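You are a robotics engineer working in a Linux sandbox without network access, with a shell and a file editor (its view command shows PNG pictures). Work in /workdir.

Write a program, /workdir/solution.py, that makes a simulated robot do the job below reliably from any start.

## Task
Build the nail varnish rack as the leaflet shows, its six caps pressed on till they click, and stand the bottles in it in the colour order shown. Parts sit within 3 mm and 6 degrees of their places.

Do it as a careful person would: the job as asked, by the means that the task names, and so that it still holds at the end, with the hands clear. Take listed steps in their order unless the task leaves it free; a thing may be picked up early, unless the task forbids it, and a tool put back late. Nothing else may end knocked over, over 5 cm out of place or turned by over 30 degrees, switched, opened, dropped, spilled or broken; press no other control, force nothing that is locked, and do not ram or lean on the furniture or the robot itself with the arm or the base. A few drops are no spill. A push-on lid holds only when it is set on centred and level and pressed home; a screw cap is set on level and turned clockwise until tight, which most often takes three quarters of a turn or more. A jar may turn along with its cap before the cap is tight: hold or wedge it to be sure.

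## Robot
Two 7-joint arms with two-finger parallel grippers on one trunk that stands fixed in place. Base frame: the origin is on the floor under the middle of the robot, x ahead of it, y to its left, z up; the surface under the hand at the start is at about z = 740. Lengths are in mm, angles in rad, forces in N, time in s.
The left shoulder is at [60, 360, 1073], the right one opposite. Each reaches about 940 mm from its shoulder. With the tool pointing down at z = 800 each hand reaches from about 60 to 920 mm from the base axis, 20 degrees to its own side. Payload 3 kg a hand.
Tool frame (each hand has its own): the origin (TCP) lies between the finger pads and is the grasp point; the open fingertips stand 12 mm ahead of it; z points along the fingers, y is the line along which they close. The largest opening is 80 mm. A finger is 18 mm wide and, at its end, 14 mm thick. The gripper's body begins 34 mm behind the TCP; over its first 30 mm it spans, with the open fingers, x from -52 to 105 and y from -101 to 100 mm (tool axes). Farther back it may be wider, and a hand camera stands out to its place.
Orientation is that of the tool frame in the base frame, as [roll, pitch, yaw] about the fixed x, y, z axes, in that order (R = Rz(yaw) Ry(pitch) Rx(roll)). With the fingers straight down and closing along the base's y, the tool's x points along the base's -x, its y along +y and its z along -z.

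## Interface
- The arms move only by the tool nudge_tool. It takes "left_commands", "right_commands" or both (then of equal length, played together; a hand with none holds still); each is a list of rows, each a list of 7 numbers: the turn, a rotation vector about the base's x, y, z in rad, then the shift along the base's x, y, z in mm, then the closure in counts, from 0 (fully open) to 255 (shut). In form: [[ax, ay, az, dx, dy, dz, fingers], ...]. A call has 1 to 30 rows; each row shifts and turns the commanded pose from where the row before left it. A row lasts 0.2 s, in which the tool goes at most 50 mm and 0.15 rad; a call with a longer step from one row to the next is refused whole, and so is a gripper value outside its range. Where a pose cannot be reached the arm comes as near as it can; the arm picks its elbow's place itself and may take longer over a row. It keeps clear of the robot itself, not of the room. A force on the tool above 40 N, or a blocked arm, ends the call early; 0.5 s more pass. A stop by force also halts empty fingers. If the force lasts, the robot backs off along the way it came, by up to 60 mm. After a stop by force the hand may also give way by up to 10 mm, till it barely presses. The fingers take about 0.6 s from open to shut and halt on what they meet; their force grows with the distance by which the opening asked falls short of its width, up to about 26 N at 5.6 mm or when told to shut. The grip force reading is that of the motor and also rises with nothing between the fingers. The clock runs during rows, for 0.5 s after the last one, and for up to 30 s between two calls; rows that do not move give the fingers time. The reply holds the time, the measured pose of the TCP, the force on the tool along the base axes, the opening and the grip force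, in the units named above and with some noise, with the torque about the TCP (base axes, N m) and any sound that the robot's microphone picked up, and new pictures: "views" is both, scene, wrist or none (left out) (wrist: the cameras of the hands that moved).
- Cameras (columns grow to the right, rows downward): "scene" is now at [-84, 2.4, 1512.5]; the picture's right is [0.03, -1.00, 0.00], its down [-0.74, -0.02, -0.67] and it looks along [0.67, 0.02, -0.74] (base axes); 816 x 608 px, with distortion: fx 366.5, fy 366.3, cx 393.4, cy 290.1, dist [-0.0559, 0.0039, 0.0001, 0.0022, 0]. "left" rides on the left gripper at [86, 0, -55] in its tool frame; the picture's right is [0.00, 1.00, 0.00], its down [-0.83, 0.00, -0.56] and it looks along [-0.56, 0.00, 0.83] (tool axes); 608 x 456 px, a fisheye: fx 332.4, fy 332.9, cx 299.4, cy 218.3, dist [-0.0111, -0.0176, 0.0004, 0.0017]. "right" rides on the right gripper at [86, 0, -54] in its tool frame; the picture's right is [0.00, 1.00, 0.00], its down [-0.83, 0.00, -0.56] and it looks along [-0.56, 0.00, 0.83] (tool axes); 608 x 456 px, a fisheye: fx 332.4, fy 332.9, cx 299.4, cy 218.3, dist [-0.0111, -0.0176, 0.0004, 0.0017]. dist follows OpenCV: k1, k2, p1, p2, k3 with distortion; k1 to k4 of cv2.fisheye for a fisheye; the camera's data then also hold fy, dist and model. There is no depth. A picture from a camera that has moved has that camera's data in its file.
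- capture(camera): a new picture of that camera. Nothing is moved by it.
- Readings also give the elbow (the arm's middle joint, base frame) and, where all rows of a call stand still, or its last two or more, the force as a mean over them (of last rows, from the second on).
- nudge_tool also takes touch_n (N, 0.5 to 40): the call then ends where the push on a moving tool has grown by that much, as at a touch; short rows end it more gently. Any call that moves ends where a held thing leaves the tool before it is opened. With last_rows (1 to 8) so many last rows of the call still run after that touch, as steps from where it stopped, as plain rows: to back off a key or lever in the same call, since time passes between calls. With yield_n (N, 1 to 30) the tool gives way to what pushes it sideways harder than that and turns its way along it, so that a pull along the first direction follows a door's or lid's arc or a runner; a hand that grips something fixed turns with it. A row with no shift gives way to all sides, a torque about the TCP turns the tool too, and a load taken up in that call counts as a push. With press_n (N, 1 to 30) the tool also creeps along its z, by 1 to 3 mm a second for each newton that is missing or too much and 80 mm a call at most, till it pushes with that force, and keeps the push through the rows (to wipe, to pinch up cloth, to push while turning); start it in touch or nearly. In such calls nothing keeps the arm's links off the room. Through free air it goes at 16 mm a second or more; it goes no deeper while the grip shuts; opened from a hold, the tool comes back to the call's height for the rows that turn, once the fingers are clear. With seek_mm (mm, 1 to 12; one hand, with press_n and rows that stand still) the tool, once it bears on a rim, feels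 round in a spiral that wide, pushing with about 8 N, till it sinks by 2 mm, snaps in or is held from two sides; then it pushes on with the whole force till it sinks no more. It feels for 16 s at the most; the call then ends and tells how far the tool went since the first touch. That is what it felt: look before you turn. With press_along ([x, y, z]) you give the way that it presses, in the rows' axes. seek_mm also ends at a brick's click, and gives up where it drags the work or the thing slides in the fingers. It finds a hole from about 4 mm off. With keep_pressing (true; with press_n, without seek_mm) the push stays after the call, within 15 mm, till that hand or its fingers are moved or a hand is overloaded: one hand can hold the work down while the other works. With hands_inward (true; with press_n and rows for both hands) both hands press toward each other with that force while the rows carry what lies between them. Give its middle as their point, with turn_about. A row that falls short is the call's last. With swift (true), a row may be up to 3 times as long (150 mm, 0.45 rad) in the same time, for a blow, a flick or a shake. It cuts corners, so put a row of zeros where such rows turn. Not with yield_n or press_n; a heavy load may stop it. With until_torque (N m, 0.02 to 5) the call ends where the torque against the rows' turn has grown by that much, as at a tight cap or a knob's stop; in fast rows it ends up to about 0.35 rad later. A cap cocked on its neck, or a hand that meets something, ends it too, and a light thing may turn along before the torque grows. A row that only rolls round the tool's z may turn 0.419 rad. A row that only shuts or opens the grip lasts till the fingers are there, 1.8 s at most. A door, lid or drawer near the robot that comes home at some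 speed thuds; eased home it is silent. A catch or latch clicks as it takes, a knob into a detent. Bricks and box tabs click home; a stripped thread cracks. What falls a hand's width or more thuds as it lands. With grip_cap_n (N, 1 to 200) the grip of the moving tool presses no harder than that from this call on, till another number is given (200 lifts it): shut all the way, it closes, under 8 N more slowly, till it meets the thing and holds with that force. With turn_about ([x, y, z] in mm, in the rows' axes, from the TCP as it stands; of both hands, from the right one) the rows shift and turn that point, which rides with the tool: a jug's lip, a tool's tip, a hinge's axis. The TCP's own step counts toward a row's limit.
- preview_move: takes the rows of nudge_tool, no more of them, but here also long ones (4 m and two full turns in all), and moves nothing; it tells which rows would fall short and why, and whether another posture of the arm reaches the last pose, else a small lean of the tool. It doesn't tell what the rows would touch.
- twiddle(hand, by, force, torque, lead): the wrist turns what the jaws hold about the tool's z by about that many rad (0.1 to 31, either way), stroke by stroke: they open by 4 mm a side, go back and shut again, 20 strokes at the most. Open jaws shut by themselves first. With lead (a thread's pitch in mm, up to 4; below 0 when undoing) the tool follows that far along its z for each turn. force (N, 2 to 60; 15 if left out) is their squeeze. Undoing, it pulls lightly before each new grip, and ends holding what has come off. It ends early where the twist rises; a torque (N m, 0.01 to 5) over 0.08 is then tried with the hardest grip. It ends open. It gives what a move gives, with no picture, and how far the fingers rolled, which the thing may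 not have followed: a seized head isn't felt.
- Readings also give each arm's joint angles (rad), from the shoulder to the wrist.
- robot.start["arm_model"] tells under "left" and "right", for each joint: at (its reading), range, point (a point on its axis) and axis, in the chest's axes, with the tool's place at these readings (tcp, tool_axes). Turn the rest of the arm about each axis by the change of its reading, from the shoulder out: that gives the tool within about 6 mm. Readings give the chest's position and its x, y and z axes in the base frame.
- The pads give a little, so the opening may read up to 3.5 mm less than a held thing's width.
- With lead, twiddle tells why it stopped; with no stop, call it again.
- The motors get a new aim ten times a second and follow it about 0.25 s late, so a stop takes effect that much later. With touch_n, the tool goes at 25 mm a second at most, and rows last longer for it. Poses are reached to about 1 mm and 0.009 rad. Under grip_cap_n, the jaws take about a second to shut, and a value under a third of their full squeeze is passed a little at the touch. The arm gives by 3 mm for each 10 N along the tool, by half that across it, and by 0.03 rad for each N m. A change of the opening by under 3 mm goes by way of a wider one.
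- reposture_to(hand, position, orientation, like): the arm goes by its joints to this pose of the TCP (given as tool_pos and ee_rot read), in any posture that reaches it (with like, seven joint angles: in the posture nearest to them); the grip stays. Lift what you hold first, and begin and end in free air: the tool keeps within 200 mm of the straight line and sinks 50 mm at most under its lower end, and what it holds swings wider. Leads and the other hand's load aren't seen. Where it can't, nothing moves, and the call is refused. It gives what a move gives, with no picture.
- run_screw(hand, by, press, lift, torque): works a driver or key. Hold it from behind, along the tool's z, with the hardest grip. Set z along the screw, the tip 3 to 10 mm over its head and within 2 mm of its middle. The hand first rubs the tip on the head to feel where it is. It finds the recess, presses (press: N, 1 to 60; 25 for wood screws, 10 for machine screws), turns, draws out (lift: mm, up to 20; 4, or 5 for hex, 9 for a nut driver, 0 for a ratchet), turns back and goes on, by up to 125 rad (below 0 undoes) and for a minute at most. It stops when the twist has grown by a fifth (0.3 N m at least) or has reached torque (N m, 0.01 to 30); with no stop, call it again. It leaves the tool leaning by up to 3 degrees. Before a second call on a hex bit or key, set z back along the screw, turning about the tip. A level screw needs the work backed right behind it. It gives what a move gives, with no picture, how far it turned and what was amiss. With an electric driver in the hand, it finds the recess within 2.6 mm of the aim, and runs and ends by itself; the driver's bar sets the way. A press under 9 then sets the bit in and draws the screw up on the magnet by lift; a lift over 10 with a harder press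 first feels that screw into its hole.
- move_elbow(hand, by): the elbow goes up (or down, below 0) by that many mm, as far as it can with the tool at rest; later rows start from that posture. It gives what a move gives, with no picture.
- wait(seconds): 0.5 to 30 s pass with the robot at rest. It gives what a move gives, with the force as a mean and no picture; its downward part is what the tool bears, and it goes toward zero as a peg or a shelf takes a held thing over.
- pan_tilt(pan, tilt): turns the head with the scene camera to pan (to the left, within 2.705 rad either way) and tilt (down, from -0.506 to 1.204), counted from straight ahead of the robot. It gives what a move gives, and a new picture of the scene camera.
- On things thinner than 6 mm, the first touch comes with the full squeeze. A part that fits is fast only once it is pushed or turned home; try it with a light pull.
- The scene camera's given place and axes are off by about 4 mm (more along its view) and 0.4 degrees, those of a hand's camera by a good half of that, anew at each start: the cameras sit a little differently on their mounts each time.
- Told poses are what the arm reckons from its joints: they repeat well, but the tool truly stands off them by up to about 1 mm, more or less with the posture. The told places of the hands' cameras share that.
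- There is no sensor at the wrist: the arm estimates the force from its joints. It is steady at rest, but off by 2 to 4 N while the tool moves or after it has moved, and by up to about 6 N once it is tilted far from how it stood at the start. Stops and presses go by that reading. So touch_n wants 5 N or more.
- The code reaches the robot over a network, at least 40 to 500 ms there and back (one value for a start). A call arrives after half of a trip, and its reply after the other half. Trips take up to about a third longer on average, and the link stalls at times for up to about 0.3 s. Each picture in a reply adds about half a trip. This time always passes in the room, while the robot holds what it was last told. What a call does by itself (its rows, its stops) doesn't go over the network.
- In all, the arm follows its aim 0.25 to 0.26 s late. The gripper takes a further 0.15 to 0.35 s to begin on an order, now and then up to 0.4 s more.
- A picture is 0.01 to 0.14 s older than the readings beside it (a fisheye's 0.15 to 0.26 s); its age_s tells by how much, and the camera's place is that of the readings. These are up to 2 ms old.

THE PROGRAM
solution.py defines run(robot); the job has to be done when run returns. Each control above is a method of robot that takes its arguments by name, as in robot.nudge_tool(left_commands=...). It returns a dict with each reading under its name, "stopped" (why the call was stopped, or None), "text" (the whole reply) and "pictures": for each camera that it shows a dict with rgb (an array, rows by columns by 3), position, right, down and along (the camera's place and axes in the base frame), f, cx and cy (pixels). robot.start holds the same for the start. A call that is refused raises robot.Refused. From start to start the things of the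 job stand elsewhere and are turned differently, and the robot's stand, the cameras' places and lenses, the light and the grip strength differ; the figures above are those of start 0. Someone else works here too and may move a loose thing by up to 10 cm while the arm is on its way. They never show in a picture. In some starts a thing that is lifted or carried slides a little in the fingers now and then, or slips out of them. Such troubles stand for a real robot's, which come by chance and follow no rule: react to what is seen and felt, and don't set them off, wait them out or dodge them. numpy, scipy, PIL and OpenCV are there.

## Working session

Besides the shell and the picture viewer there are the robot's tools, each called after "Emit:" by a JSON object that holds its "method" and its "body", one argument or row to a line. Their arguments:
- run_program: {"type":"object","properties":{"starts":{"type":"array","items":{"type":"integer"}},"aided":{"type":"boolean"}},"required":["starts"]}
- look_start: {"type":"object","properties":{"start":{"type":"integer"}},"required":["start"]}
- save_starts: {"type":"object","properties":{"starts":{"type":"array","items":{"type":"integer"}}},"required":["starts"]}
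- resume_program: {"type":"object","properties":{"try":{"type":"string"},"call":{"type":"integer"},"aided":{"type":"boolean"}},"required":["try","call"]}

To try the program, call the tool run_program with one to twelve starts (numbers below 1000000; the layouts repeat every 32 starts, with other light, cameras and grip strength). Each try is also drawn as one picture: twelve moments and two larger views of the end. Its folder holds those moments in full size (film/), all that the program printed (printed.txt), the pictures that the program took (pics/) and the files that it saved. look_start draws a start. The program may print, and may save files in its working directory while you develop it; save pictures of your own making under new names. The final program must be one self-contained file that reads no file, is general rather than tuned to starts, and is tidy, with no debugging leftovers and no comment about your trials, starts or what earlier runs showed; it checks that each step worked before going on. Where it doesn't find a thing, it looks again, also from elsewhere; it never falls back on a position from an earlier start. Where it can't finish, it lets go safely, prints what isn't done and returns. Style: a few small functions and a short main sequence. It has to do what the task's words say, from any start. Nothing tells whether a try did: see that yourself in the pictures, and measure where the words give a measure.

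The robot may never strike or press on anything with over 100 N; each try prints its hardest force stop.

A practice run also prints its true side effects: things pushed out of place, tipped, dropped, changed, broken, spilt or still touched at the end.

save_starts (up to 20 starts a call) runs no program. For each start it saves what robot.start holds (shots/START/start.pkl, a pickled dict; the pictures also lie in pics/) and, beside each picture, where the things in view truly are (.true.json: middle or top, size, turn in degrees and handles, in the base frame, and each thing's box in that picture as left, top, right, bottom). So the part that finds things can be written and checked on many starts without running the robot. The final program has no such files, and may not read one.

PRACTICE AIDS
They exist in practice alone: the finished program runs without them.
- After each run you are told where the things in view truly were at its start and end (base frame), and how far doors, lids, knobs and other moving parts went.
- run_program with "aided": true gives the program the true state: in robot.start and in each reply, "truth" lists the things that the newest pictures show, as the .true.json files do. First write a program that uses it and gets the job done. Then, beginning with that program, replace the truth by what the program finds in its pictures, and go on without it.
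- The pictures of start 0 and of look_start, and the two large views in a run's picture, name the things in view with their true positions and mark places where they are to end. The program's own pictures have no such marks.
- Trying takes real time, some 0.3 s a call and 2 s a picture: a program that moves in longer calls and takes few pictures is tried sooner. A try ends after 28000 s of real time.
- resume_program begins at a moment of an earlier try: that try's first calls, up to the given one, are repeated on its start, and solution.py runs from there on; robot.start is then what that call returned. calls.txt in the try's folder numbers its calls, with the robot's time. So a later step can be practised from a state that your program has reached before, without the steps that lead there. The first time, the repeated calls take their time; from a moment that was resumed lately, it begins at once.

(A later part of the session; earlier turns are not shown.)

```bash
cd /workdir; cat src/s3_find.py src/s5_table.py
```

```text
# ---------------------------------------------------------------- finding things

CELL, VOXEL = 3.0, np.array([3.0, 3.0, 5.0])  # of the maps of the table, and of stacks of them
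ABOVE = View({"rgb": np.zeros((99, 99, 3)), "f": 100, "cx": 50, "cy": 50}, shift(z=1e4) @ turn(x=np.pi))
FLOORS = ("mat", "base", "side", "shelf")  # what other things can rest on
FOUND, SURE = 0.42, 0.62  # the shares of a thing's edges that show it to be there, and that leave no doubt
LEANING = (4, 4, 6, 7, 7, 5)  # how far the pose of a thing may be off that leans on something


def resting(kind, *rotation):
    """The pose of a turned thing that rests with its middle over the origin."""
    shape, pose = SHAPES[kind], turn(*rotation)
    return shift(*-carry(pose, shape.middle)[:2], -carry(pose, shape.corners)[:, 2].min()) @ pose


RESTS = {kind: [resting(kind)] for kind in SHAPES}
RESTS["bottle"] += [resting("bottle", 0, np.pi / 2)]
RESTS["cap"] += [resting("cap", 0, np.pi / 2), resting("cap", 0, np.pi)]
RESTS["side"] += [resting("side", np.pi / 2), resting("side", -np.pi / 2)]
RESTS["shelf"] += [resting("shelf", 0, angle * DEG) for angle in (180, 90, -90)]
TUMBLES = {  # moves after which a thing looks much the same
    "cap": [shift(z=7) @ turn(*turn(z=way * DEG)[:3, 0] * tilt * DEG) @ shift(z=-7)
            for tilt, way in [*itertools.product((45, 90, 135), range(0, 360, 45)), (180, 0)]],
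    "shelf": [RESTS["shelf"][1]]}


def tumbles(thing):
    return [thing.pose @ tumble for tumble in TUMBLES.get(thing.kind, ())]


def ground(floors, points):
    """The height under points of the table, or of the flat things that lie on it there."""
    z = np.full(points.shape[:-1], TABLE_Z)
    for floor in floors:
        local = carry(turn(z=-heading(floor.pose)), points - floor.pose[:3, 3])
        for low, high in floor.shape.boxes:
            z = np.maximum(z, (floor.pose[2, 3] + high[2]) * ((local > low) & (local < high))[..., :2].all(-1))
    return z


def slack(mat, thing):
    """How far a thing's pose may be off; across the mat's edge it may lean too."""
    leaning = np.ptp(ground([mat], thing.points + 3 * unit(thing.points - thing.middle))) > 0
    return (3, 3, 3, 3, 3, 4) if leaning else (3, 3, 0.3, 0.1, 0.1, 4)


def levelled(thing):
    """The thing's pose; a round thing's is spun so that its y is level."""
    pose = thing.pose
    spin = np.arctan2(-pose[2, 1], -pose[2, 0]) if abs(pose[2, 2]) < 0.99 else -heading(pose)
    return pose @ turn(z=spin) if thing.colour else pose


def settled(mat, thing):
    """The pose of a thing once it has fallen into the nearest way of resting."""
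    pose = levelled(thing)
    rest = max(RESTS[thing.kind], key=lambda rest: rest[2, :3] @ pose[2, :3])
    up = pose[:3, :3] @ rest[2, :3]
    level = turn(*unit(np.cross(up, UP)) * np.arccos(min(up[2], 1))) @ pose @ inv(rest)
    return shift(*thing.middle[:2], ground([mat], thing.middle)) @ turn(z=heading(level)) @ rest @ inv(pose) @ thing.pose


def best_views(views, things, others):
    """The nearest of the pictures that show a good part of the things."""
    others, shape = [other for other in others if other not in things], things[0].shape
    views = sorted(views, key=lambda view: norm(view.eye - things[0].middle))
    return list(itertools.islice((view for view in views if len(view.outline(things, others)[0]) * shape.step > 3.5 * shape.radius), 4))


def has_its_colour(thing):
    """Tells whether the pictures show a cap or bottle in its colour, or a side white."""
    colour, size = "white" if thing.kind == "side" else thing.colour, thing.shape.high
    body = carry(thing.pose, size * (0.7 * RING + (0.4 if thing.colour else 0.12) * UP))[None]
    return not colour or np.mean([sample(view.likeness(colour), view.pixels(body)) for view in thing.views]) > 0.25


def refit_resting(things, views, others, mat, spread, guesses=()):
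    """Like refit, but what would float, or sink into the table or the mat, is drawn along the line of sight till it rests."""
    first, share = things[0], refit(things, views, others, spread, guesses=guesses)
    ray, thinnest = views[0].eye - first.middle, (first.shape.middle - first.shape.low).min()
    floors = [other for other in others if other.kind in FLOORS and other not in things]
    points, middle = first.points, first.middle
    sunk = max(ground([mat], points).min() - points[:, 2].min(), ground([mat], middle) + thinnest - middle[2], 0)
    lift = sunk or -max((points[:, 2] - ground(floors, points)).min(), 0)
    if abs(lift) < 1.5:
        return share
    poses = [thing.pose for thing in things]
    for thing in things:
        thing.pose = shift(*ray / ray[2] * (lift - 0.5 * np.sign(lift))) @ thing.pose
    rested = refit(things, views, others, (2, 2, 0.02, 0.05, 0.05, 2))
    if sunk or rested > share - 0.1:
        return rested
    for thing, pose in zip(things, poses):  # it is held up by something unknown
        thing.pose = pose
    return share


def locate(things, views, others, mat):
    """Fits things to the best of the pictures. Gives the share of their edges that was found, less if they lean."""
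    first = things[0]
    first.views = best_views(views, things, others)
    if not first.views or not has_its_colour(first):
        return 0.0
    share = refit_resting(things, first.views, others, mat, slack(mat, first), () if first.colour else tumbles(first))
    if 0.2 < share < (FOUND + 0.1 if first.colour else SURE) and len(things) == 1:
        unleaned, leaning = first.pose, refit_resting(things, first.views, others, mat, LEANING, tumbles(first)) - 0.05
        share, first.pose = max((share, unleaned), (leaning, first.pose), key=lambda pair: pair[0])
    return share


def directions(tangents):
    """Tangents as complex numbers that are the same for both ways along an edge."""
    return (tangents[..., 0] + 1j * tangents[..., 1]) ** 2


def patches(thing):
    """The colours of a resting cap or bottle, with points in and around them and their values. White doesn't stand out from the table."""
    around = RING if abs(thing.pose[2, 2]) > 0.9 else RING[::6]
    spots = [(thing.colour, 12, 15), (thing.colour, 24, 15), ("black", 48, 8), ("black", 66, 8)]
    spots = spots[::-1 if thing.colour == "white" else 1] if thing.kind == "bottle" else [(thing.colour, 7, 8)]
    return [(what, carry(thing.pose, z * UP) + np.vstack([0.4 * radius * around, (radius + 12) * around]),
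             np.repeat((0.3, 0) if what == "white" else (1, -1), len(around)) / len(around) / len(spots)) for what, z, radius in spots]


class Search:
    """Looks for things that rest on the table or the mat, in those parts of pictures that nothing known explains."""

    def __init__(self, views, known, mat, low, high):
        self.views, self.known, self.mat = views, list(known), mat
        self.masks = [self.unexplained(view) for view in views]
        self.grid = np.dstack(np.meshgrid(*(np.arange(a, b, CELL) for a, b in zip(low, high)), 0.0, indexing="ij"))
        self.grid[..., 2] = ground([mat] if mat else [], self.grid)
        self.places, self.colours = {}, {}

    def unexplained(self, view):
        return view.free_of([thing for thing in self.known if thing is not self.mat])

    def claim(self, things):
        self.known += things
        self.masks = [mask * view.free_of(things) for mask, view in zip(self.masks, self.views)]

    def chart(self, what, height):
        """A map of a colour at a height, or of the edges there as complex numbers that tell their direction."""
        if height not in self.places:
            self.places[height] = [np.float32(view.pixels(self.grid + height * UP)) for view in self.views]
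        if what not in self.colours:
            self.colours = {key: images for key, images in self.colours.items() if key == "black"}
            self.colours[what] = [np.float32(view.rgb) @ CONTRASTS.T if what == "edges" else view.likeness(what) for view in self.views]
        total, weights = 0, 0.7  # what few pictures show counts for less
        for view, mask, places, image in zip(self.views, self.masks, self.places[height], self.colours[what]):
            flat, rays = sample(image, places), np.float32(view.eye - self.grid - height * UP)
            if what == "edges":
                flat = ((cv2.Sobel(flat, -1, 0, 1) + 1j * cv2.Sobel(flat, -1, 1, 0)) ** 2).sum(-1)
                flat = -flat / (abs(flat) + 40 ** 2)
            weight = sample(mask, places) / (1 + ((rays[..., 0] ** 2 + rays[..., 1] ** 2) / rays[..., 2] ** 2) ** 2)
            total, weights = total + weight * flat, weights + weight
        return total / weights

    def peaks(self, marks, rest, step, count):
        """The poses, with their scores, in which a resting thing's marks (map, points, values) match best."""
        best, headings = np.full(self.grid.shape[:2], -1.0), np.zeros(self.grid.shape[:2])
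        for angle in np.arange(0, 360, step) * DEG:
            score = 0
            for chart, points, values in marks:
                cells = np.rint(carry(turn(z=angle), points)[:, :2] / CELL).astype(int)
                size = abs(cells).max() + 3
                kernel = np.zeros((2 * size + 1,) * 2, complex)
                np.add.at(kernel, tuple(cells.T + size), values * (np.exp(2j * angle) if np.iscomplexobj(chart) else 1))
                for part in (np.real, np.imag)[:1 + np.iscomplexobj(chart)]:
                    soft = cv2.GaussianBlur(np.float32(part(kernel)), (0, 0), 1)
                    score += cv2.filter2D(np.float32(part(chart)), -1, soft, borderType=cv2.BORDER_CONSTANT)
            headings[score > best], best = angle, np.maximum(best, score)
        for _ in range(count):
            cell = np.unravel_index(np.argmax(best), best.shape)
            yield best[cell], shift(*self.grid[cell]) @ turn(z=headings[cell]) @ rest
            best[norm(self.grid - self.grid[cell], axis=-1) < 14] = -1

    def by_edges(self, things, count):
        """Scored guesses at the pose of the first of some things that rest over the origin."""
        points, tangents = ABOVE.outline(things, [])
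        levels, keep, marks = (points[:, 2] + 4) // 28, points[:, 2] > 3, []
        for level in np.unique(levels[keep]):
            here = keep & (levels == level)
            if here.sum() > 8:
                marks.append((self.chart("edges", np.median(points[here, 2]).round()), points[here], directions(tangents[here]) / keep.sum()))
        return list(self.peaks(marks, things[0].pose, 5, count))

    def by_colours(self, thing, count):
        """Scored guesses at the pose of a cap or bottle."""
        marks = [(self.chart(what, points[0, 2].round()), points, values) for what, points, values in patches(thing)]
        return list(self.peaks(marks, thing.pose, 360 if thing.pose[2, 2] > 0.9 else 15, count))

    def scored(self, kind, colour):
        things = [Thing(kind, colour, rest) for rest in RESTS[kind][:1 if kind in TUMBLES else None]]
        return [guess for thing in things for guess in (self.by_colours(thing, 15) if colour else self.by_edges([thing], 20))]

    def guesses(self, kind, colour):
        yield from (pose for score, pose in sorted(self.scored(kind, colour), key=lambda guess: -guess[0]) if score > 0.12)

    def taken(self, thing):
        return any(other.holds(thing.middle, 5 if other.colour or other.kind == thing.kind else -3) for other in self.known)

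    def candidates(self, kind, colour, hints, least):
        """Things fitted to the pictures. The worse one fits, the more other guesses are tried before it is believed.
        A cap is so small that its colour tells more than its edges."""
        shares, (least, sure) = {}, (0.35, 0.35) if kind == "cap" else (least, SURE)
        for tried, pose in enumerate(itertools.chain(hints, self.guesses(kind, colour), [None] * 40)):
            thing = Thing(kind, colour, pose)
            if pose is not None and not self.taken(thing):
                shares[thing] = locate([thing], self.views, self.known, self.mat)
            for thing in sorted(shares, key=shares.get, reverse=True):
                if shares[thing] > least + (sure - least) * 0.9 ** tried:
                    del shares[thing]
                    yield thing

    def find(self, kind, colour, hints, least):
        for thing in self.candidates(kind, colour, hints, least):
            if not self.taken(thing):
                self.claim([thing])
                yield thing

    def find_rack(self, rack):
        """Moves the base, with what is built on it, to where it is seen; tells whether it is."""
        guesses = [pose for _, pose in self.by_edges([part.at(part.seat) for part in rack], 4)]
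        base, *_ = moved = [part.at(part.pose) for part in rack]
        refit(moved, self.views, self.known, (3, 3, 3, 1, 1, 4), guesses=guesses)
        if len(rack) == 1:
            base.pose = base.pose @ turn(z=np.pi * (base.pose[:3, 0] @ rack[0].pose[:3, 0] < 0))
        seen = locate(moved, self.views, self.known, self.mat) > FOUND
        for part in rack if seen else []:
            part.pose = base.pose @ part.seat
        return seen


class SpaceSearch(Search):
    """Looks for things that have fallen onto or against others, by a random search in stacks of maps."""

    def __init__(self, *arguments):
        super().__init__(*arguments)
        self.grid[..., 2], self.stacks, self.random = TABLE_Z - VOXEL[2], {}, np.random.default_rng(0)

    def unexplained(self, view):
        """Of the parts that may lie under something, only the edges are left out."""
        parts = [thing for thing in self.known if thing.kind in FLOORS]
        mask = view.free_of([thing for thing in self.known if thing not in parts])
        points, tangents = view.outline(parts, self.known)
        return cv2.polylines(mask, list(np.int32(view.pixels(np.stack([points - 6 * tangents, points + 6 * tangents], 1)).round())), False, 0, 7)

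    def stack(self, what):
        if what not in self.stacks:
            stack = np.dstack([self.places.clear() or self.chart(what, height) for height in np.arange(0, 150, VOXEL[2])])
            self.stacks[what] = np.pad(stack[1:-1, 1:-1, 1:-1], 1)
        return self.stacks[what]

    def match(self, marks, turns, places):
        score = 0.3 * (turns[:, 2, 2] - 1)
        for what, points, values in marks:
            stack = self.stack(what)
            cells = np.int32((points @ turns.transpose(0, 2, 1) + (places - self.grid[0, 0])[:, None]) / VOXEL + 0.5)
            seen = stack.take(np.ravel_multi_index(cells.T, stack.shape, "clip").T)
            score += (seen * (directions(values @ turns.transpose(0, 2, 1)).conj() / len(points) if what == "edges" else values)).real.sum(1)
        return score

    def climb(self, thing, seeds=60000, climbers=150):
        """Scored guesses at the pose of a thing that leans out of one of its ways of resting."""
        marks = patches(thing) if thing.colour else [("edges", *(part[::3] for part in ABOVE.outline([thing], [])))]
        (what, points, values), random = marks[0], self.random
        stack, anchors = self.stack(what), random.integers(len(points) // (2 if thing.colour else 1), size=seeds)
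        odds = np.float64(abs(stack).ravel()) ** 4 + 1e-12
        cells = np.unravel_index(random.choice(stack.size, seeds, p=odds / odds.sum()), stack.shape)
        yaws = random.uniform(0, 2 * np.pi, seeds)
        if what == "edges":
            yaws = yaws // np.pi * np.pi + np.angle(stack[cells] * directions(values[anchors]).conj()) / 2
        turns = (Rotation.from_rotvec(random.laplace(0, (0.2, 0.2, 0.02), (seeds, 3))) * Rotation.from_rotvec(yaws[:, None] * UP)).as_matrix()
        places = self.grid[0, 0] + np.transpose(cells) * VOXEL - (turns @ points[anchors, :, None])[..., 0]
        best = np.argsort(self.match(marks, turns, places))[-climbers:]
        for size in np.geomspace(2, 0.3, 16):
            steps = size * random.standard_normal((climbers, 40, 6)) * (random.random((climbers, 40, 6)) < np.linspace(0, 0.8, 40)[:, None])
            turns, places, steps = np.repeat(turns[best], 40, 0), np.repeat(places[best], 40, 0), steps.reshape(-1, 6)
            turns, places = turns @ Rotation.from_rotvec(0.07 * steps[:, 3:]).as_matrix(), places + 6 * (turns @ steps[:, :3, None])[..., 0]
            scores = self.match(marks, turns, places)
            best = scores.reshape(-1, 40).argmax(1) + 40 * np.arange(climbers)
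        for _ in range(5):
            index, pose = np.argmax(scores), np.eye(4)
            pose[:3] = np.c_[turns[index], places[index]]
            yield scores[index], pose @ thing.pose
            scores[norm(places - places[index], axis=1) + 40 * norm(turns - turns[index], axis=(1, 2)) < 25] = -1

    def scored(self, kind, colour):
        return [guess for rest in RESTS[kind] for guess in self.climb(Thing(kind, colour, rest))]


def find_mat(views):
    mat = Thing("mat", pose=np.eye(4))
    mat.pose, *guesses = (pose @ turn(z=np.pi * (pose[0, 0] < 0))
                          for _, pose in Search(views, [], None, (400, -600), (1000, 650)).by_edges([mat], 8))
    return mat if refit([mat], views, [], (4, 4, 0.02, 0.002, 0.002, 2), guesses=guesses) > 0.36 else None


def find_leaflet(views, mat):
    """The leaflet leans behind the mat's left half."""
    leaflet = Thing("leaflet", pose=mat.pose @ shift(180, 350, 5) @ turn(y=0.5))
    refit([leaflet], best_views(views, [leaflet], [])[:3], [], (8, 12, 0.5, 0.1, 0.3, 2),
          guesses=[leaflet.pose @ shift(y=y) for y in range(-100, 100, 25) if y])
    return leaflet
# ---------------------------------------------------------------- what is known about the table

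class Trouble(Exception):
    """A step didn't work."""


def first_of(results):
    return next(filter(None, results), None)


class Table:
    def __init__(self):
        self.mat = self.leaflet = None
        self.base = Thing("base", pose=shift(*AHEAD, TABLE_Z), seat=np.eye(4))
        self.rack, self.loose, self.rails, self.room = [self.base], [], [], []
        self.shunned = []  # tool poses at which something went wrong

    @property
    def known(self):
        return [self.mat, self.leaflet, *self.rack, *self.loose]

    def to_do(self):
        return [part for part in LEAFLET if all(apart(part.pose, thing.seat)[0] > 1 for thing in self.rack)]

    def missing(self):
        wanted, found = (collections.Counter((thing.kind, thing.colour) for thing in things) for things in (self.to_do(), self.loose))
        return wanted - found

    def built(self, parts=LEAFLET):
        return [part.at(self.base.pose @ part.pose) for part in parts]

    def terrain(self, without=(), extra=()):
        """The rack's shelves count as a little higher, so that the fingertips are still clear when a cap is pressed."""
        higher = [thing.at(shift(z=1.5) @ thing.pose) for thing in self.rack if thing.kind == "shelf"]
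        return Terrain(self.room + world_hulls(thing for thing in (*self.rack, *higher, *self.loose, *extra) if thing not in without))

    def update(self, views):
        """Keeps what the pictures show to be still where it was, and searches them for the rest."""
        if not self.leaflet:
            self.mat = find_mat(views) or self.mat
            if not self.mat:
                raise Trouble("the mat isn't in sight")
            self.leaflet = find_leaflet(views, self.mat)
        area = self.mat.pose[:2, 3] + np.array([(-400, -660), (370, 660)])
        if not Search(views, [self.mat, self.leaflet], self.mat, *area).find_rack(self.rack) and self.gone(self.base, views):
            raise Trouble("the rack's base isn't in sight")
        hints = [*self.loose, *self.rack, *self.built(self.to_do()[:1])]  # the next part may have slid into its place
        self.rack = self.intact(views)
        self.loose = [thing for thing in self.loose if locate([thing], views, self.known, self.mat) > SURE]
        for method, least in ((Search, 0.52), (SpaceSearch, 0.5), (Search, FOUND), (SpaceSearch, FOUND))[0 if self.room else 2:]:
            if self.missing():
                self.gather(method(views, self.known, self.mat, *area), hints, least)
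        if len(self.rails) < len(SLOTS) and len(self.rack) == 1:
            self.rails = [thing.pose for thing in self.loose if thing.kind == "side" and thing.pose[2, 2] > 0.9]
            self.room = room_hulls(self.mat, self.leaflet, self.rails)

    def gone(self, part, views):
        others = [other for other in self.known if other is not part]
        views = best_views(views, [part], others) if part.colour else views
        return views and fit([part], views, others, (1, 1, 1, 1, 1, 1))[1] < (0.25 if part.colour else 0.38)

    def intact(self, views):
        """What is left of the rack in the pictures. Shelves don't count without both sides; caps hold all of them."""
        capped = any(part.kind == "cap" for part in self.rack)
        rack = [part for part in self.rack if part is self.base or capped and not part.colour or not self.gone(part, views)]
        frame = [part for part in rack if part.kind in ("base", "side")]
        return rack if len(frame) > len(SLOTS) else frame

    def gather(self, search, hints, least):
        for (kind, colour), count in sorted(self.missing().items(), key=lambda item: -SHAPES[item[0][0]].radius):
            poses = [thing.pose for thing in hints if (thing.kind, thing.colour) == (kind, colour)]
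            self.loose += itertools.islice(search.find(kind, colour, poses, least), count)

    def spots(self, thing, count, keep_free=()):
        radius = {"shelf": 100, "side": 70, "bottle": 40, "cap": 15}[thing.kind]
        return list(self.terrain([thing], [*self.built(), *keep_free]).free_spots(self.mat, radius, count))

    def way(self, things, goals, without=()):
        """Of some things, the one that gets to a goal most easily and its next transfer; or None."""
        ways = []
        for spots, good_enough in ((0, 0), (3, 2 * HANDLING), (9, 5 * HANDLING)):
            if not any(transfer.cost < good_enough for _, transfer in ways):
                for thing in things:
                    relays = relay_poses(thing.kind, self.spots(thing, spots), thing.pose[2, 2] > 0.8)
                    transfer = plan(self.terrain([thing, *without]), self.mat, thing, goals, relays, self.shunned)
                    ways += [(thing, transfer)] if transfer else []
        for thing in things:
            if not ways and thing.kind == "cap":
                terrain = self.terrain([thing, *without])
                transfer = grasp_costs(terrain, "cap", levelled(thing))[0].min() > 1.5 and snatch(terrain, thing, self.shunned)
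                ways += [(thing, transfer)] if transfer else []
        return min(ways, key=lambda way: way[1].cost, default=None)

    def places_aside(self, thing, keep_free=()):
        return relay_poses(thing.kind, self.spots(thing, 4, [thing.at(thing.pose), *keep_free]), True)

    def way_aside(self, thing, keep_free=()):
        return self.way([thing], self.places_aside(thing, keep_free))

    def way_to_unblock(self, thing, goals, depth=2):
        """The transfer that takes a neighbour away which keeps a thing from its goals, or else the neighbour's own
        hindrance; or None."""
        crowded = np.vstack([thing.points, goals[0][:3, 3]]) if goals else thing.points
        near = sorted((other for other in self.loose if other is not thing), key=lambda other: norm(crowded - other.middle, axis=1).min())[:6]
        if not depth or not self.way([thing], goals, near):
            return None
        for other in near[::-1]:
            if self.way([thing], goals, set(near) - {other}):
                near.remove(other)
        return first_of(map(self.way_aside, near)) or first_of(self.way_to_unblock(other, self.places_aside(other), depth - 1) for other in near)

    def overlook_neighbours(self, thing):
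        """Forgets the caps and lying bottles beside a thing, which the fingers can push away."""
        self.loose = [other for other in self.loose if other is thing or not other.colour
                      or norm(other.middle - thing.middle) > 70 or other.middle[2] > TABLE_Z + 30]

    def litter(self):
        """The loose things on the rack."""
        space = Thing("space", pose=self.base.pose, shape=Shape([(0, 0, 75, 105, 0, 200)], step=500))
        return [thing for thing in self.loose if space.holds(thing.points).any()]

    def traps_litter(self):
        """Tells whether parts that can be lifted off again keep the hands from something on the rack."""
        parts = list(itertools.takewhile(lambda part: part.kind not in ("cap", "base"), self.rack[::-1]))
        return parts and any(self.way([thing], self.places_aside(thing), parts) for thing in self.litter())

    def hemmed_in(self):
        """The things that lie on the rack, and those that the hands would hardly get at beside it when their turn comes."""
        yield from self.litter()
        for thing in self.loose:
            last = max(index for index, part in enumerate(LEAFLET) if str(part) == str(thing))
            nearer = shift(*8 * unit((thing.middle - self.base.middle)[:2]), 8)
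            now, then = (grasp_costs(self.terrain(self.loose, parts), thing.kind, levelled(thing))[0].min()
                         for parts in ([], [part.at(nearer @ part.pose) for part in self.built(LEAFLET[:last])]))
            if then > 2.5 + (0 if thing.kind == "cap" else now) and thing.kind != "side":
                yield thing

    def best_push(self):
        """Where the bare base stands ill: the hand and the tool's path that push it to a better site, and the lane
        that has to be free for that. Else None."""
        best, least = None, site_cost(self.mat, self.base) - HANDLING
        movable = [thing for thing in self.loose if thing.kind != "side"]
        fixed = self.terrain([self.base, *movable])
        for direction in np.array([(1, 0), (-1, 0), (0, 1), (0, -1)]):
            for distance in range(20, 300, 20):
                base = self.base.at(settled(self.mat, self.base.at(self.base.pose @ shift(*direction * distance))))
                if fixed.headroom(base.points * (1, 1, 0) + (TABLE_Z + MAT_TOP + 1) * UP)[1] < 0:
                    break
                cost = site_cost(self.mat, base) + distance / 50
                if cost < least:
                    lane = Thing("lane", pose=base.pose @ shift(*-direction * distance / 2),
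                                 shape=Shape([(0, 0, *120 + abs(direction) * distance / 2, -10, 120)], step=500))
                    cost += HANDLING * sum(lane.holds(thing.points).any() for thing in movable)
                    for hand, path in itertools.product(HANDS, push_paths(self.mat, self.base, direction, distance)):
                        total = cost + fixed.cost(hand, path, 80).max() if cost < least else np.inf
                        if total < least - 0.05:
                            best, least = (hand, path, lane), total
        return best
```

```bash
cd /workdir; cat src/s4_plan.py
```

```text
# ---------------------------------------------------------------- planning

SHOULDERS = {"left": np.array([60.0, 360, 1073]), "right": np.array([60.0, -360, 1073])}
UPPER_ARM, FOREARM = 326.6, 392.8
PARKS = {hand: shift(380, SHOULDERS[hand][1], 1080) @ DOWN for hand in HANDS}
PLAY = 12  # by how much the jaws open wider than what they take
HANDLING = 3.0  # the cost of one pick and place


def corner(a, b, opposite):
    return np.arccos(np.minimum((a ** 2 + b ** 2 - opposite ** 2) / (2 * a * b), 1))


def posture(hand, poses):
    """For tool poses, with the elbow up: the middles of the balls that cover the wrist and forearm, rough joint
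    angles (counted as on the right arm), and the strain on the arm, which is infinite where it can't reach."""
    shoulder, x, z = SHOULDERS[hand], poses[:, :3, 0], poses[:, :3, 2]
    flange = poses[:, :3, 3] - 207 * z
    forearm, square = unit((flange - shoulder) * (1, 1, 0)), 1
    for _ in range(3):
        axis = unit(np.cross(z, forearm))
        link = np.cross(axis, z)
        wrist = flange - 88 * link
        stretch, out = norm(wrist - shoulder, axis=1), unit((wrist - shoulder) * (1, 1, 0))
        drop = np.arcsin((shoulder - wrist)[:, 2] / stretch)
        slope = (drop + corner(stretch, FOREARM, UPPER_ARM))[:, None]
        forearm = out * np.cos(slope - 0.15) - UP * np.sin(slope - 0.15)
        square = np.minimum(square, (axis * np.cross(out, UP)).sum(1))
    to_elbow = UP * np.sin(slope) - out * np.cos(slope)
    balls = np.stack([flange + 55 * z, flange, wrist - 70 * axis, wrist, wrist + 70 * axis,
                      wrist + 100 * to_elbow, wrist + 200 * to_elbow], 1)
    to_other_hand = norm(balls[..., :2] - PARKS[hand][:2, 3] * (1, -1), axis=-1).min(1)
    easy = -np.sign(shoulder[1]) * np.pi / 4
    roll = wrap(np.arctan2((x * axis).sum(1), -(x * link).sum(1)), easy)
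    lean, twist = drop - corner(stretch, UPPER_ARM, FOREARM) + 1.315, -np.sign(axis[:, 2]) * np.arccos(square.clip(-1, 1))
    joints = np.c_[np.arctan2(out[:, 1], out[:, 0]), lean, 0 * lean, slope[:, 0] - lean + 1.782, twist,
                   np.arccos((z * forearm).sum(1).clip(-1, 1)) - 0.362, -roll]
    strains = np.array([ramp(stretch, 685, 718), ramp(stretch, 712, 718), ramp(stretch, 320, 300), ramp(square, 0.7, 0.3),
                        ramp(abs(roll - easy), 2.3, 2.65), ramp(to_other_hand, 330, 210)])
    return balls, joints, np.where(strains.max(0) < 1, 1.5 * strains.sum(0) + 0.03 * roll ** 2, np.inf)


@functools.cache
def hand_points(gap):
    """Points on the surface of the hand, of its camera and of what stands out at its back."""
    extras = Shape([(79, 0, 20, 23, -90, -44), (83, 0, 24, 23, -90, -56), (-42, 0, 10, 100, -56, -42)], step=50)
    points = []
    for low, high in hand_shape(gap).boxes + extras.boxes:
        box = np.array(list(itertools.product(*(np.linspace(a, b, int((b - a) / 8) + 2) for a, b in zip(low, high)))))
        points.append(box[((box == low) & (1, 1, 0) | (box == high)).any(1)])
    return np.float32(np.vstack(points))


BALL = np.float32([turn(z=2.4 * i)[:3, :3] @ turn(y=1.5 * (i / 60) ** 0.5)[:3, 2] * -58 for i in range(60)])


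def world_hulls(things):
    return [carry(thing.pose, hull) for thing in things for hull in thing.shape.hulls]


def room_hulls(mat, leaflet, rail_poses):
    """The mat, the walls, the shirts, the table's edge, the leaflet and the low rails that the sides stand in."""
    walls = Shape([(670, 0, 300, 1500, 0, 900), (0, -945, 900, 300, 0, 900), (0, 950, 500, 300, 0, 60),
                   (-510, 0, 100, 900, 0, 8)], step=500)
    rails = Shape([(0, 0, 48, 10, 0, 8)], step=50)
    board = [carry(leaflet.pose, np.array([[0, y, z] for y in (-212, 212) for z in (up, up + 4)])) for up in range(0, 300, 4)]
    return (world_hulls([mat, Thing("walls", pose=mat.pose, shape=walls), *(Thing("rails", "", pose, rails) for pose in rail_poses)])
            + [np.r_[strip, strip + (200, 0, 0)] for strip in board])


class Terrain:
    """Height maps of what the hand has to keep off, widened by a small, a middling and a large margin."""

    ORIGIN = np.array([0, -1000])

    def __init__(self, hulls):
        self.maps = np.zeros((3, 1200, 2000), np.int16)
        for hull in sorted(hulls, key=lambda hull: hull[:, 2].max()):
            outline = cv2.convexHull(np.int32((hull[:, :2] - self.ORIGIN).round())[:, ::-1].copy())
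            top = round(hull[:, 2].max() - TABLE_Z)
            for heights, margin in zip(self.maps, (2, 5, 10)):
                cv2.fillConvexPoly(heights, outline, top)
                cv2.polylines(heights, [outline], True, top, 2 * margin if top > MAT_TOP + 1 else 2)

    def headroom(self, points):
        """How high each set of points is above each map."""
        cells = np.clip(np.int32(points[..., :2] - self.ORIGIN + 0.5), 0, np.array(self.maps.shape[1:]) - 1)
        cells = cells[..., 0] * self.maps.shape[2] + cells[..., 1]
        return np.array([(points[..., 2] - heights.take(cells)).min(-1) for heights in self.maps]) - TABLE_Z

    def hand_room(self, hand, poses, gap, load=np.zeros((0, 3))):
        poses = np.float32(poses)
        points = np.float32(np.r_[hand_points(round(gap)), load]) @ poses[:, :3, :3].transpose(0, 2, 1) + poses[:, None, :3, 3]
        arm = (posture(hand, poses)[0][:, :, None] + BALL).reshape(len(poses), -1, 3)
        return np.minimum(self.headroom(points), self.headroom(arm)[2])

    def admits(self, hand, pose, gap, leeway):
        nearer = shift(*leeway * unit(SHOULDERS[hand] - pose[:3, 3])) @ pose
        return np.isfinite(posture(hand, nearer[None])[2][0]) and self.hand_room(hand, pose[None], gap)[0, 0] > -leeway

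    def cost(self, hand, poses, gap):
        """How awkward tool poses are, and how poor the camera's view from low down; infinite where the arm can't
        reach or would touch something."""
        cost = posture(hand, poses)[2] + (np.arccos(np.minimum(-poses[:, 2, 2], 1)) / 0.55) ** 2 + ramp(poses[:, 2, 0], -0.1, -0.6)
        reached = np.isfinite(cost)
        if reached.any():
            room = self.hand_room(hand, poses[reached], gap)
            cost[reached] += np.select(room < 0.7, (np.inf, 3, 0.8))
        return cost

    def free_spots(self, mat, radius, count):
        """Level places with room around them, best those that both hands reach with ease."""
        room = cv2.distanceTransform(np.uint8(self.maps[0] <= MAT_TOP + 1), cv2.DIST_L2, 3)
        spots = np.array(list(itertools.product(range(int(mat.pose[0, 3]) - 330, 720, 10), range(-400, 401, 10), [0])))
        around = spots[:, None] + (radius + 12) * np.array([[1, 1, 0], [1, -1, 0], [-1, 1, 0], [-1, -1, 0]])
        room = room[tuple((spots[:, :2] - self.ORIGIN).T)] - radius
        score = np.minimum(room, 100) - 0.2 * norm(spots - (480, 0, 0), axis=1)
        score[(room < 12) | (np.ptp(ground([mat], around), axis=1) > 0) & (radius < 100)] = -np.inf
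        for _ in range(count):
            spot = spots[np.argmax(score)]
            if np.isfinite(score.max()):
                yield shift(*spot[:2], ground([mat], spot))
            score[norm(spots - spot, axis=1) < 130] = -np.inf


def grasps(points, width, tilts, aheads=(0,), turns=(np.eye(4),), play=PLAY, cost=0.0):
    """Tool poses in a thing's frame, each with the width between the jaws, their opening and a cost."""
    return [(shift(*point) @ turned @ DOWN @ turn(y=tilt * DEG) @ shift(z=-ahead), width, width + play,
             cost + 0.03 * norm(np.subtract(point, points[0])) + 0.04 * (ahead - aheads[0]) ** 2)
            for point, turned, ahead in itertools.product(points, turns, aheads) for tilt in {*tilts, *np.negative(tilts)}]


ACROSS, ENDWISE = (turn(z=np.pi / 2), turn(z=-np.pi / 2)), (turn(x=np.pi / 2), turn(x=-np.pi / 2))
GRASPS = {
    "side": grasps([(33, 0, 76)], 10, (0, 10, 20, 30), (4,), (np.eye(4), turn(z=np.pi)))
    + grasps([(46, 0, 68), (46, 0, 64)], 46, (45, 50, 70, 90, 110, 120), (10, 13, 16, 18), ACROSS, play=6, cost=4)
    + grasps([(-14, 0, 27)], 54, (0, 20), (10, 13), ENDWISE, play=8, cost=5),
    "shelf": grasps([(0, y, 6.5) for y in (0, -24, 24, -48, 48)], 44, (0, 10, 20, 30), (8, 10, 12), ACROSS[:1])
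    + grasps([(0, 24, 8.5), (0, -24, 8.5)], 16, (0,), (9.5,), play=18, cost=2.5),
    "cap": grasps([(0, 0, 7)], 16, (0, 10, 20, 30, 40, 50, 60, 75, 90, 105, 120, 135, 150, 165, 180), (8, 10, 12, 13.5))
    + grasps([(0, 0, 7)], 14, (0,), (7, 11, 14), ENDWISE, cost=1),
    "bottle": grasps([(0, 0, 57)], 18, (0, 10, 20, 30, 45, 55, 70, 90), (0, 8)) + grasps([(0, 0, 67)], 17.5, (40, 50), (7, 10), cost=3.5)
    + grasps([(0, 0, 17)], 30, (45, 60, 75, 90, 105, 120, 130), (2, 7), cost=0.2)
    + grasps([(0, 0, 17)], 30, (60, 75, 105, 120), (11.5,), play=5, cost=6) + grasps([(0, 0, 38)], 76, (0,), (2, 9), ENDWISE, play=4, cost=8),
}
SYMMETRY = {"side": 1, "shelf": 2, "cap": 24, "bottle": 24}


def grasp_costs(terrain, kind, pose):
    """For each hand and grasp, the least cost of holding a thing in a pose, and the tool's pose for that."""
    holds, _, gaps, extras = (np.array(part) for part in zip(*GRASPS[kind]))
    tools = np.array([pose @ turn(z=2 * np.pi * i / SYMMETRY[kind]) @ holds for i in range(SYMMETRY[kind])])
    costs = np.full((len(HANDS), *tools.shape[:2]), np.inf)
    for cost, hand in zip(costs, HANDS):
        for gap in set(gaps):
            usable = (tools[..., 2, 2] < -0.6) & (abs(tools[..., 2, 1]) < 0.22) & (gaps == gap)
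            cost[usable] = terrain.cost(hand, tools[usable], gap) + 20 * tools[usable][:, 2, 1] ** 2
    return costs.min(1) + extras / 2, tools[costs.argmin(1), np.arange(len(holds))]


@dataclass
class Transfer:
    hand: str
    width: float
    gap: float
    grasp: np.ndarray  # the tool in the thing's frame
    target: np.ndarray  # the thing's pose afterwards; None for any free spot
    final: bool
    cost: float


def dislike(tools, shunned):
    """What tool poses cost more for being like shunned ones."""
    return sum(3 * np.exp(-norm((tools - tool)[..., :3, :] / (0.5, 0.5, 0.5, 30), axis=(-2, -1)) ** 2) for tool in shunned)


def plan(terrain, mat, thing, goals, relays, shunned):
    """The first pick and place of the easiest way to one of the goals, with changes of grip at relays."""
    poses = [levelled(thing), *goals, *relays]
    if np.isinf(grasp_costs(terrain, thing.kind, poses[0])[0]).all():
        return None
    costs, tools = (np.array(part) for part in zip(*(grasp_costs(terrain, thing.kind, pose) for pose in poses)))
    costs += dislike(tools, shunned)
    rests = [0] + [np.argmin(norm(poses - settled(mat, thing.at(pose)), axis=(1, 2))) for pose in poses[1:]]
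    pairs = costs[rests, None] + costs + HANDLING
    steps, remaining = pairs.min((2, 3)), np.r_[np.inf, np.zeros(len(goals)), np.full(len(relays), np.inf)]
    for _ in range(4):
        remaining[1:] = np.minimum(remaining, (steps + remaining).min(1))[1:]
    stop = np.argmin(steps[0] + remaining)
    if np.isinf(steps[0, stop] + remaining[stop]):
        return None
    hand, index = np.unravel_index(np.argmin(pairs[0, stop]), costs.shape[1:])
    grasp = inv(thing.pose) @ tools[0, hand, index]
    return Transfer(HANDS[hand], *GRASPS[thing.kind][index][1:3], grasp, tools[stop, hand, index] @ inv(grasp),
                    stop <= len(goals), steps[0, stop] + remaining[stop])


def snatch(terrain, cap, shunned):
    """For a cap that is hard to get at: the best of many more grasps, with the jaws askew to it if need be."""
    holds = np.array([DOWN @ turn(y=tilt * DEG) @ turn(x=lean * DEG) @ shift(x, 0, -ahead) for tilt, lean, x, ahead
                      in itertools.product(range(-52, 41, 4), (0, -7, 7), (0, -4, 4), (9, 12, 14.5))])
    extras = 0.08 * (norm(holds[:, :3, 3], axis=1) - 9) ** 2 + 30 * holds[:, 2, 1] ** 2
    transfers = []
    for hand, yaw in itertools.product(HANDS, range(0, 360, 10)):
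        tools = shift(*cap.middle) @ turn(z=yaw * DEG) @ holds
        askew = np.arcsin(np.minimum(abs(tools[:, :3, 1] @ cap.pose[:3, 2]), 1))
        costs = terrain.cost(hand, tools, 28) + extras + 6 * np.sin(2 * askew) ** 2 + dislike(tools, shunned)
        best = np.argmin(costs)
        width = np.interp(askew[best] / DEG, (20, 45, 80), (16, 17.5, 14))
        transfers.append(Transfer(hand, width, 28, inv(cap.pose) @ tools[best], None, False, costs[best]))
    return min((transfer for transfer in transfers if np.isfinite(transfer.cost)), key=lambda transfer: transfer.cost, default=None)


def relay_poses(kind, spots, upright=False):
    """Poses in which a thing can be put down. A cap that is let go leaning a little falls into place."""
    rests = RESTS[kind][:1 if upright else None]
    rests = rests + [resting(kind, 0, tilt * DEG) for tilt in (18, 105) if kind == "cap" and not upright]
    turns = [1 if SYMMETRY[kind] > 2 and abs(rest[2, 2]) > 0.99 else 8 for rest in rests]
    return [spot @ turn(z=2 * np.pi * i / count) @ rest for spot in spots for rest, count in zip(rests, turns) for i in range(count)]


def site_cost(mat, base):
    """How ill the base stands for building on it: rocking on the mat's edge, or far from the shoulders."""
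    seats = carry(base.pose, np.array([part.pose[:3, 3] for part in LEAFLET]))
    inside, outside = ((abs(carry(inv(mat.pose), points)) - mat.shape.high)[:, :2].max(1)
                       for points in (0.7 * seats + 0.3 * base.middle, base.points))
    reach = np.min([norm((seats - shoulder)[:, :2], axis=1) for shoulder in SHOULDERS.values()], axis=0).max()
    return 25 * ramp(max(-inside.max(), outside.min()), 15, -15) + 0.3 * max(reach - 800, 0)


def push_paths(mat, base, direction, distance):
    """The tool's paths for pushing the base along one of its axes with open fingers: along x at the plate's
    trailing edge, along y at the wall of the leading slot."""
    wall, lift = (79, 17) if direction[1] else (-80, 2)
    frame = shift(*base.middle[:2]) @ turn(z=heading(base.pose) + np.arctan2(direction[1], direction[0]))
    for aside, spin, tilt in itertools.product((0, 20, -20), (0, 180), (0, 15, -15, 30, -30)):
        tool = turn(z=spin * DEG) @ DOWN @ turn(y=tilt * DEG)
        tips = carry(tool, np.array(list(itertools.product((-9, 9), (-54, 54), (-2, 12.2)))))
        spots = [frame @ shift(wall - 12 - tips[:, 0].max() + ahead, aside) for ahead in range(0, distance + 11, 10)]
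        yield np.array([shift(z=ground([mat], carry(spot, tips[:, None] + 15 * RING)).max() + lift - tips[:, 2].min()) @ spot @ tool
                        for spot in spots])


def sweep(hand, start, goal, step):
    """Tool poses on the straight way from start to goal, rolling the way that the wrist can."""
    ends = []
    for pose, roll in zip((start, goal), -posture(hand, np.array([start, goal]))[1][:, 6]):
        lean = unit(np.cross(pose[:3, 2], UP)) * np.arccos(min(-pose[2, 2], 1))
        x, y, _ = pose[:3, 3] - SHOULDERS[hand]
        ends.append(np.r_[pose[:3, 3], lean, wrap(heading(turn(*-lean) @ pose @ DOWN), np.arctan2(y, x) + roll)])
    way = ends[1] - ends[0]
    count = int(max(norm(way[:3]) / step, (3 * norm(way[3:6]) + abs(way[6])) / 0.14)) + 1
    return [shift(*at[:3]) @ turn(*at[3:6]) @ turn(z=at[6]) @ DOWN for at in np.linspace(*ends, count + 1)[1:]]


def raised(pose, z):
    return shift(z=max(0, z - pose[2, 3])) @ pose


def route(terrain, hand, start, goal, gap, load):
    """The bends of the lowest clear way from above the start to above the goal."""
    routes = []
    for detour in (0, 80, 160):
        bends = [shift(*detour * unit((np.array([450, 0, 0]) - pose[:3, 3]) * (1, 1, 0))) @ pose for pose in (start, goal) if detour]
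        bends = [start, *bends, goal]
        poses = np.array([start] + [pose for a, b in zip(bends, bends[1:]) for pose in sweep(hand, a, b, 12)])
        z = (poses[:, 2, 3] - terrain.hand_room(hand, poses, gap, load)[2]).max() + 25
        routes.append((max(z, min(start[2, 3], goal[2, 3])) + detour, [raised(pose, min(z, 1100)) for pose in bends]))
    return min(routes, key=lambda pair: pair[0])[1]
```

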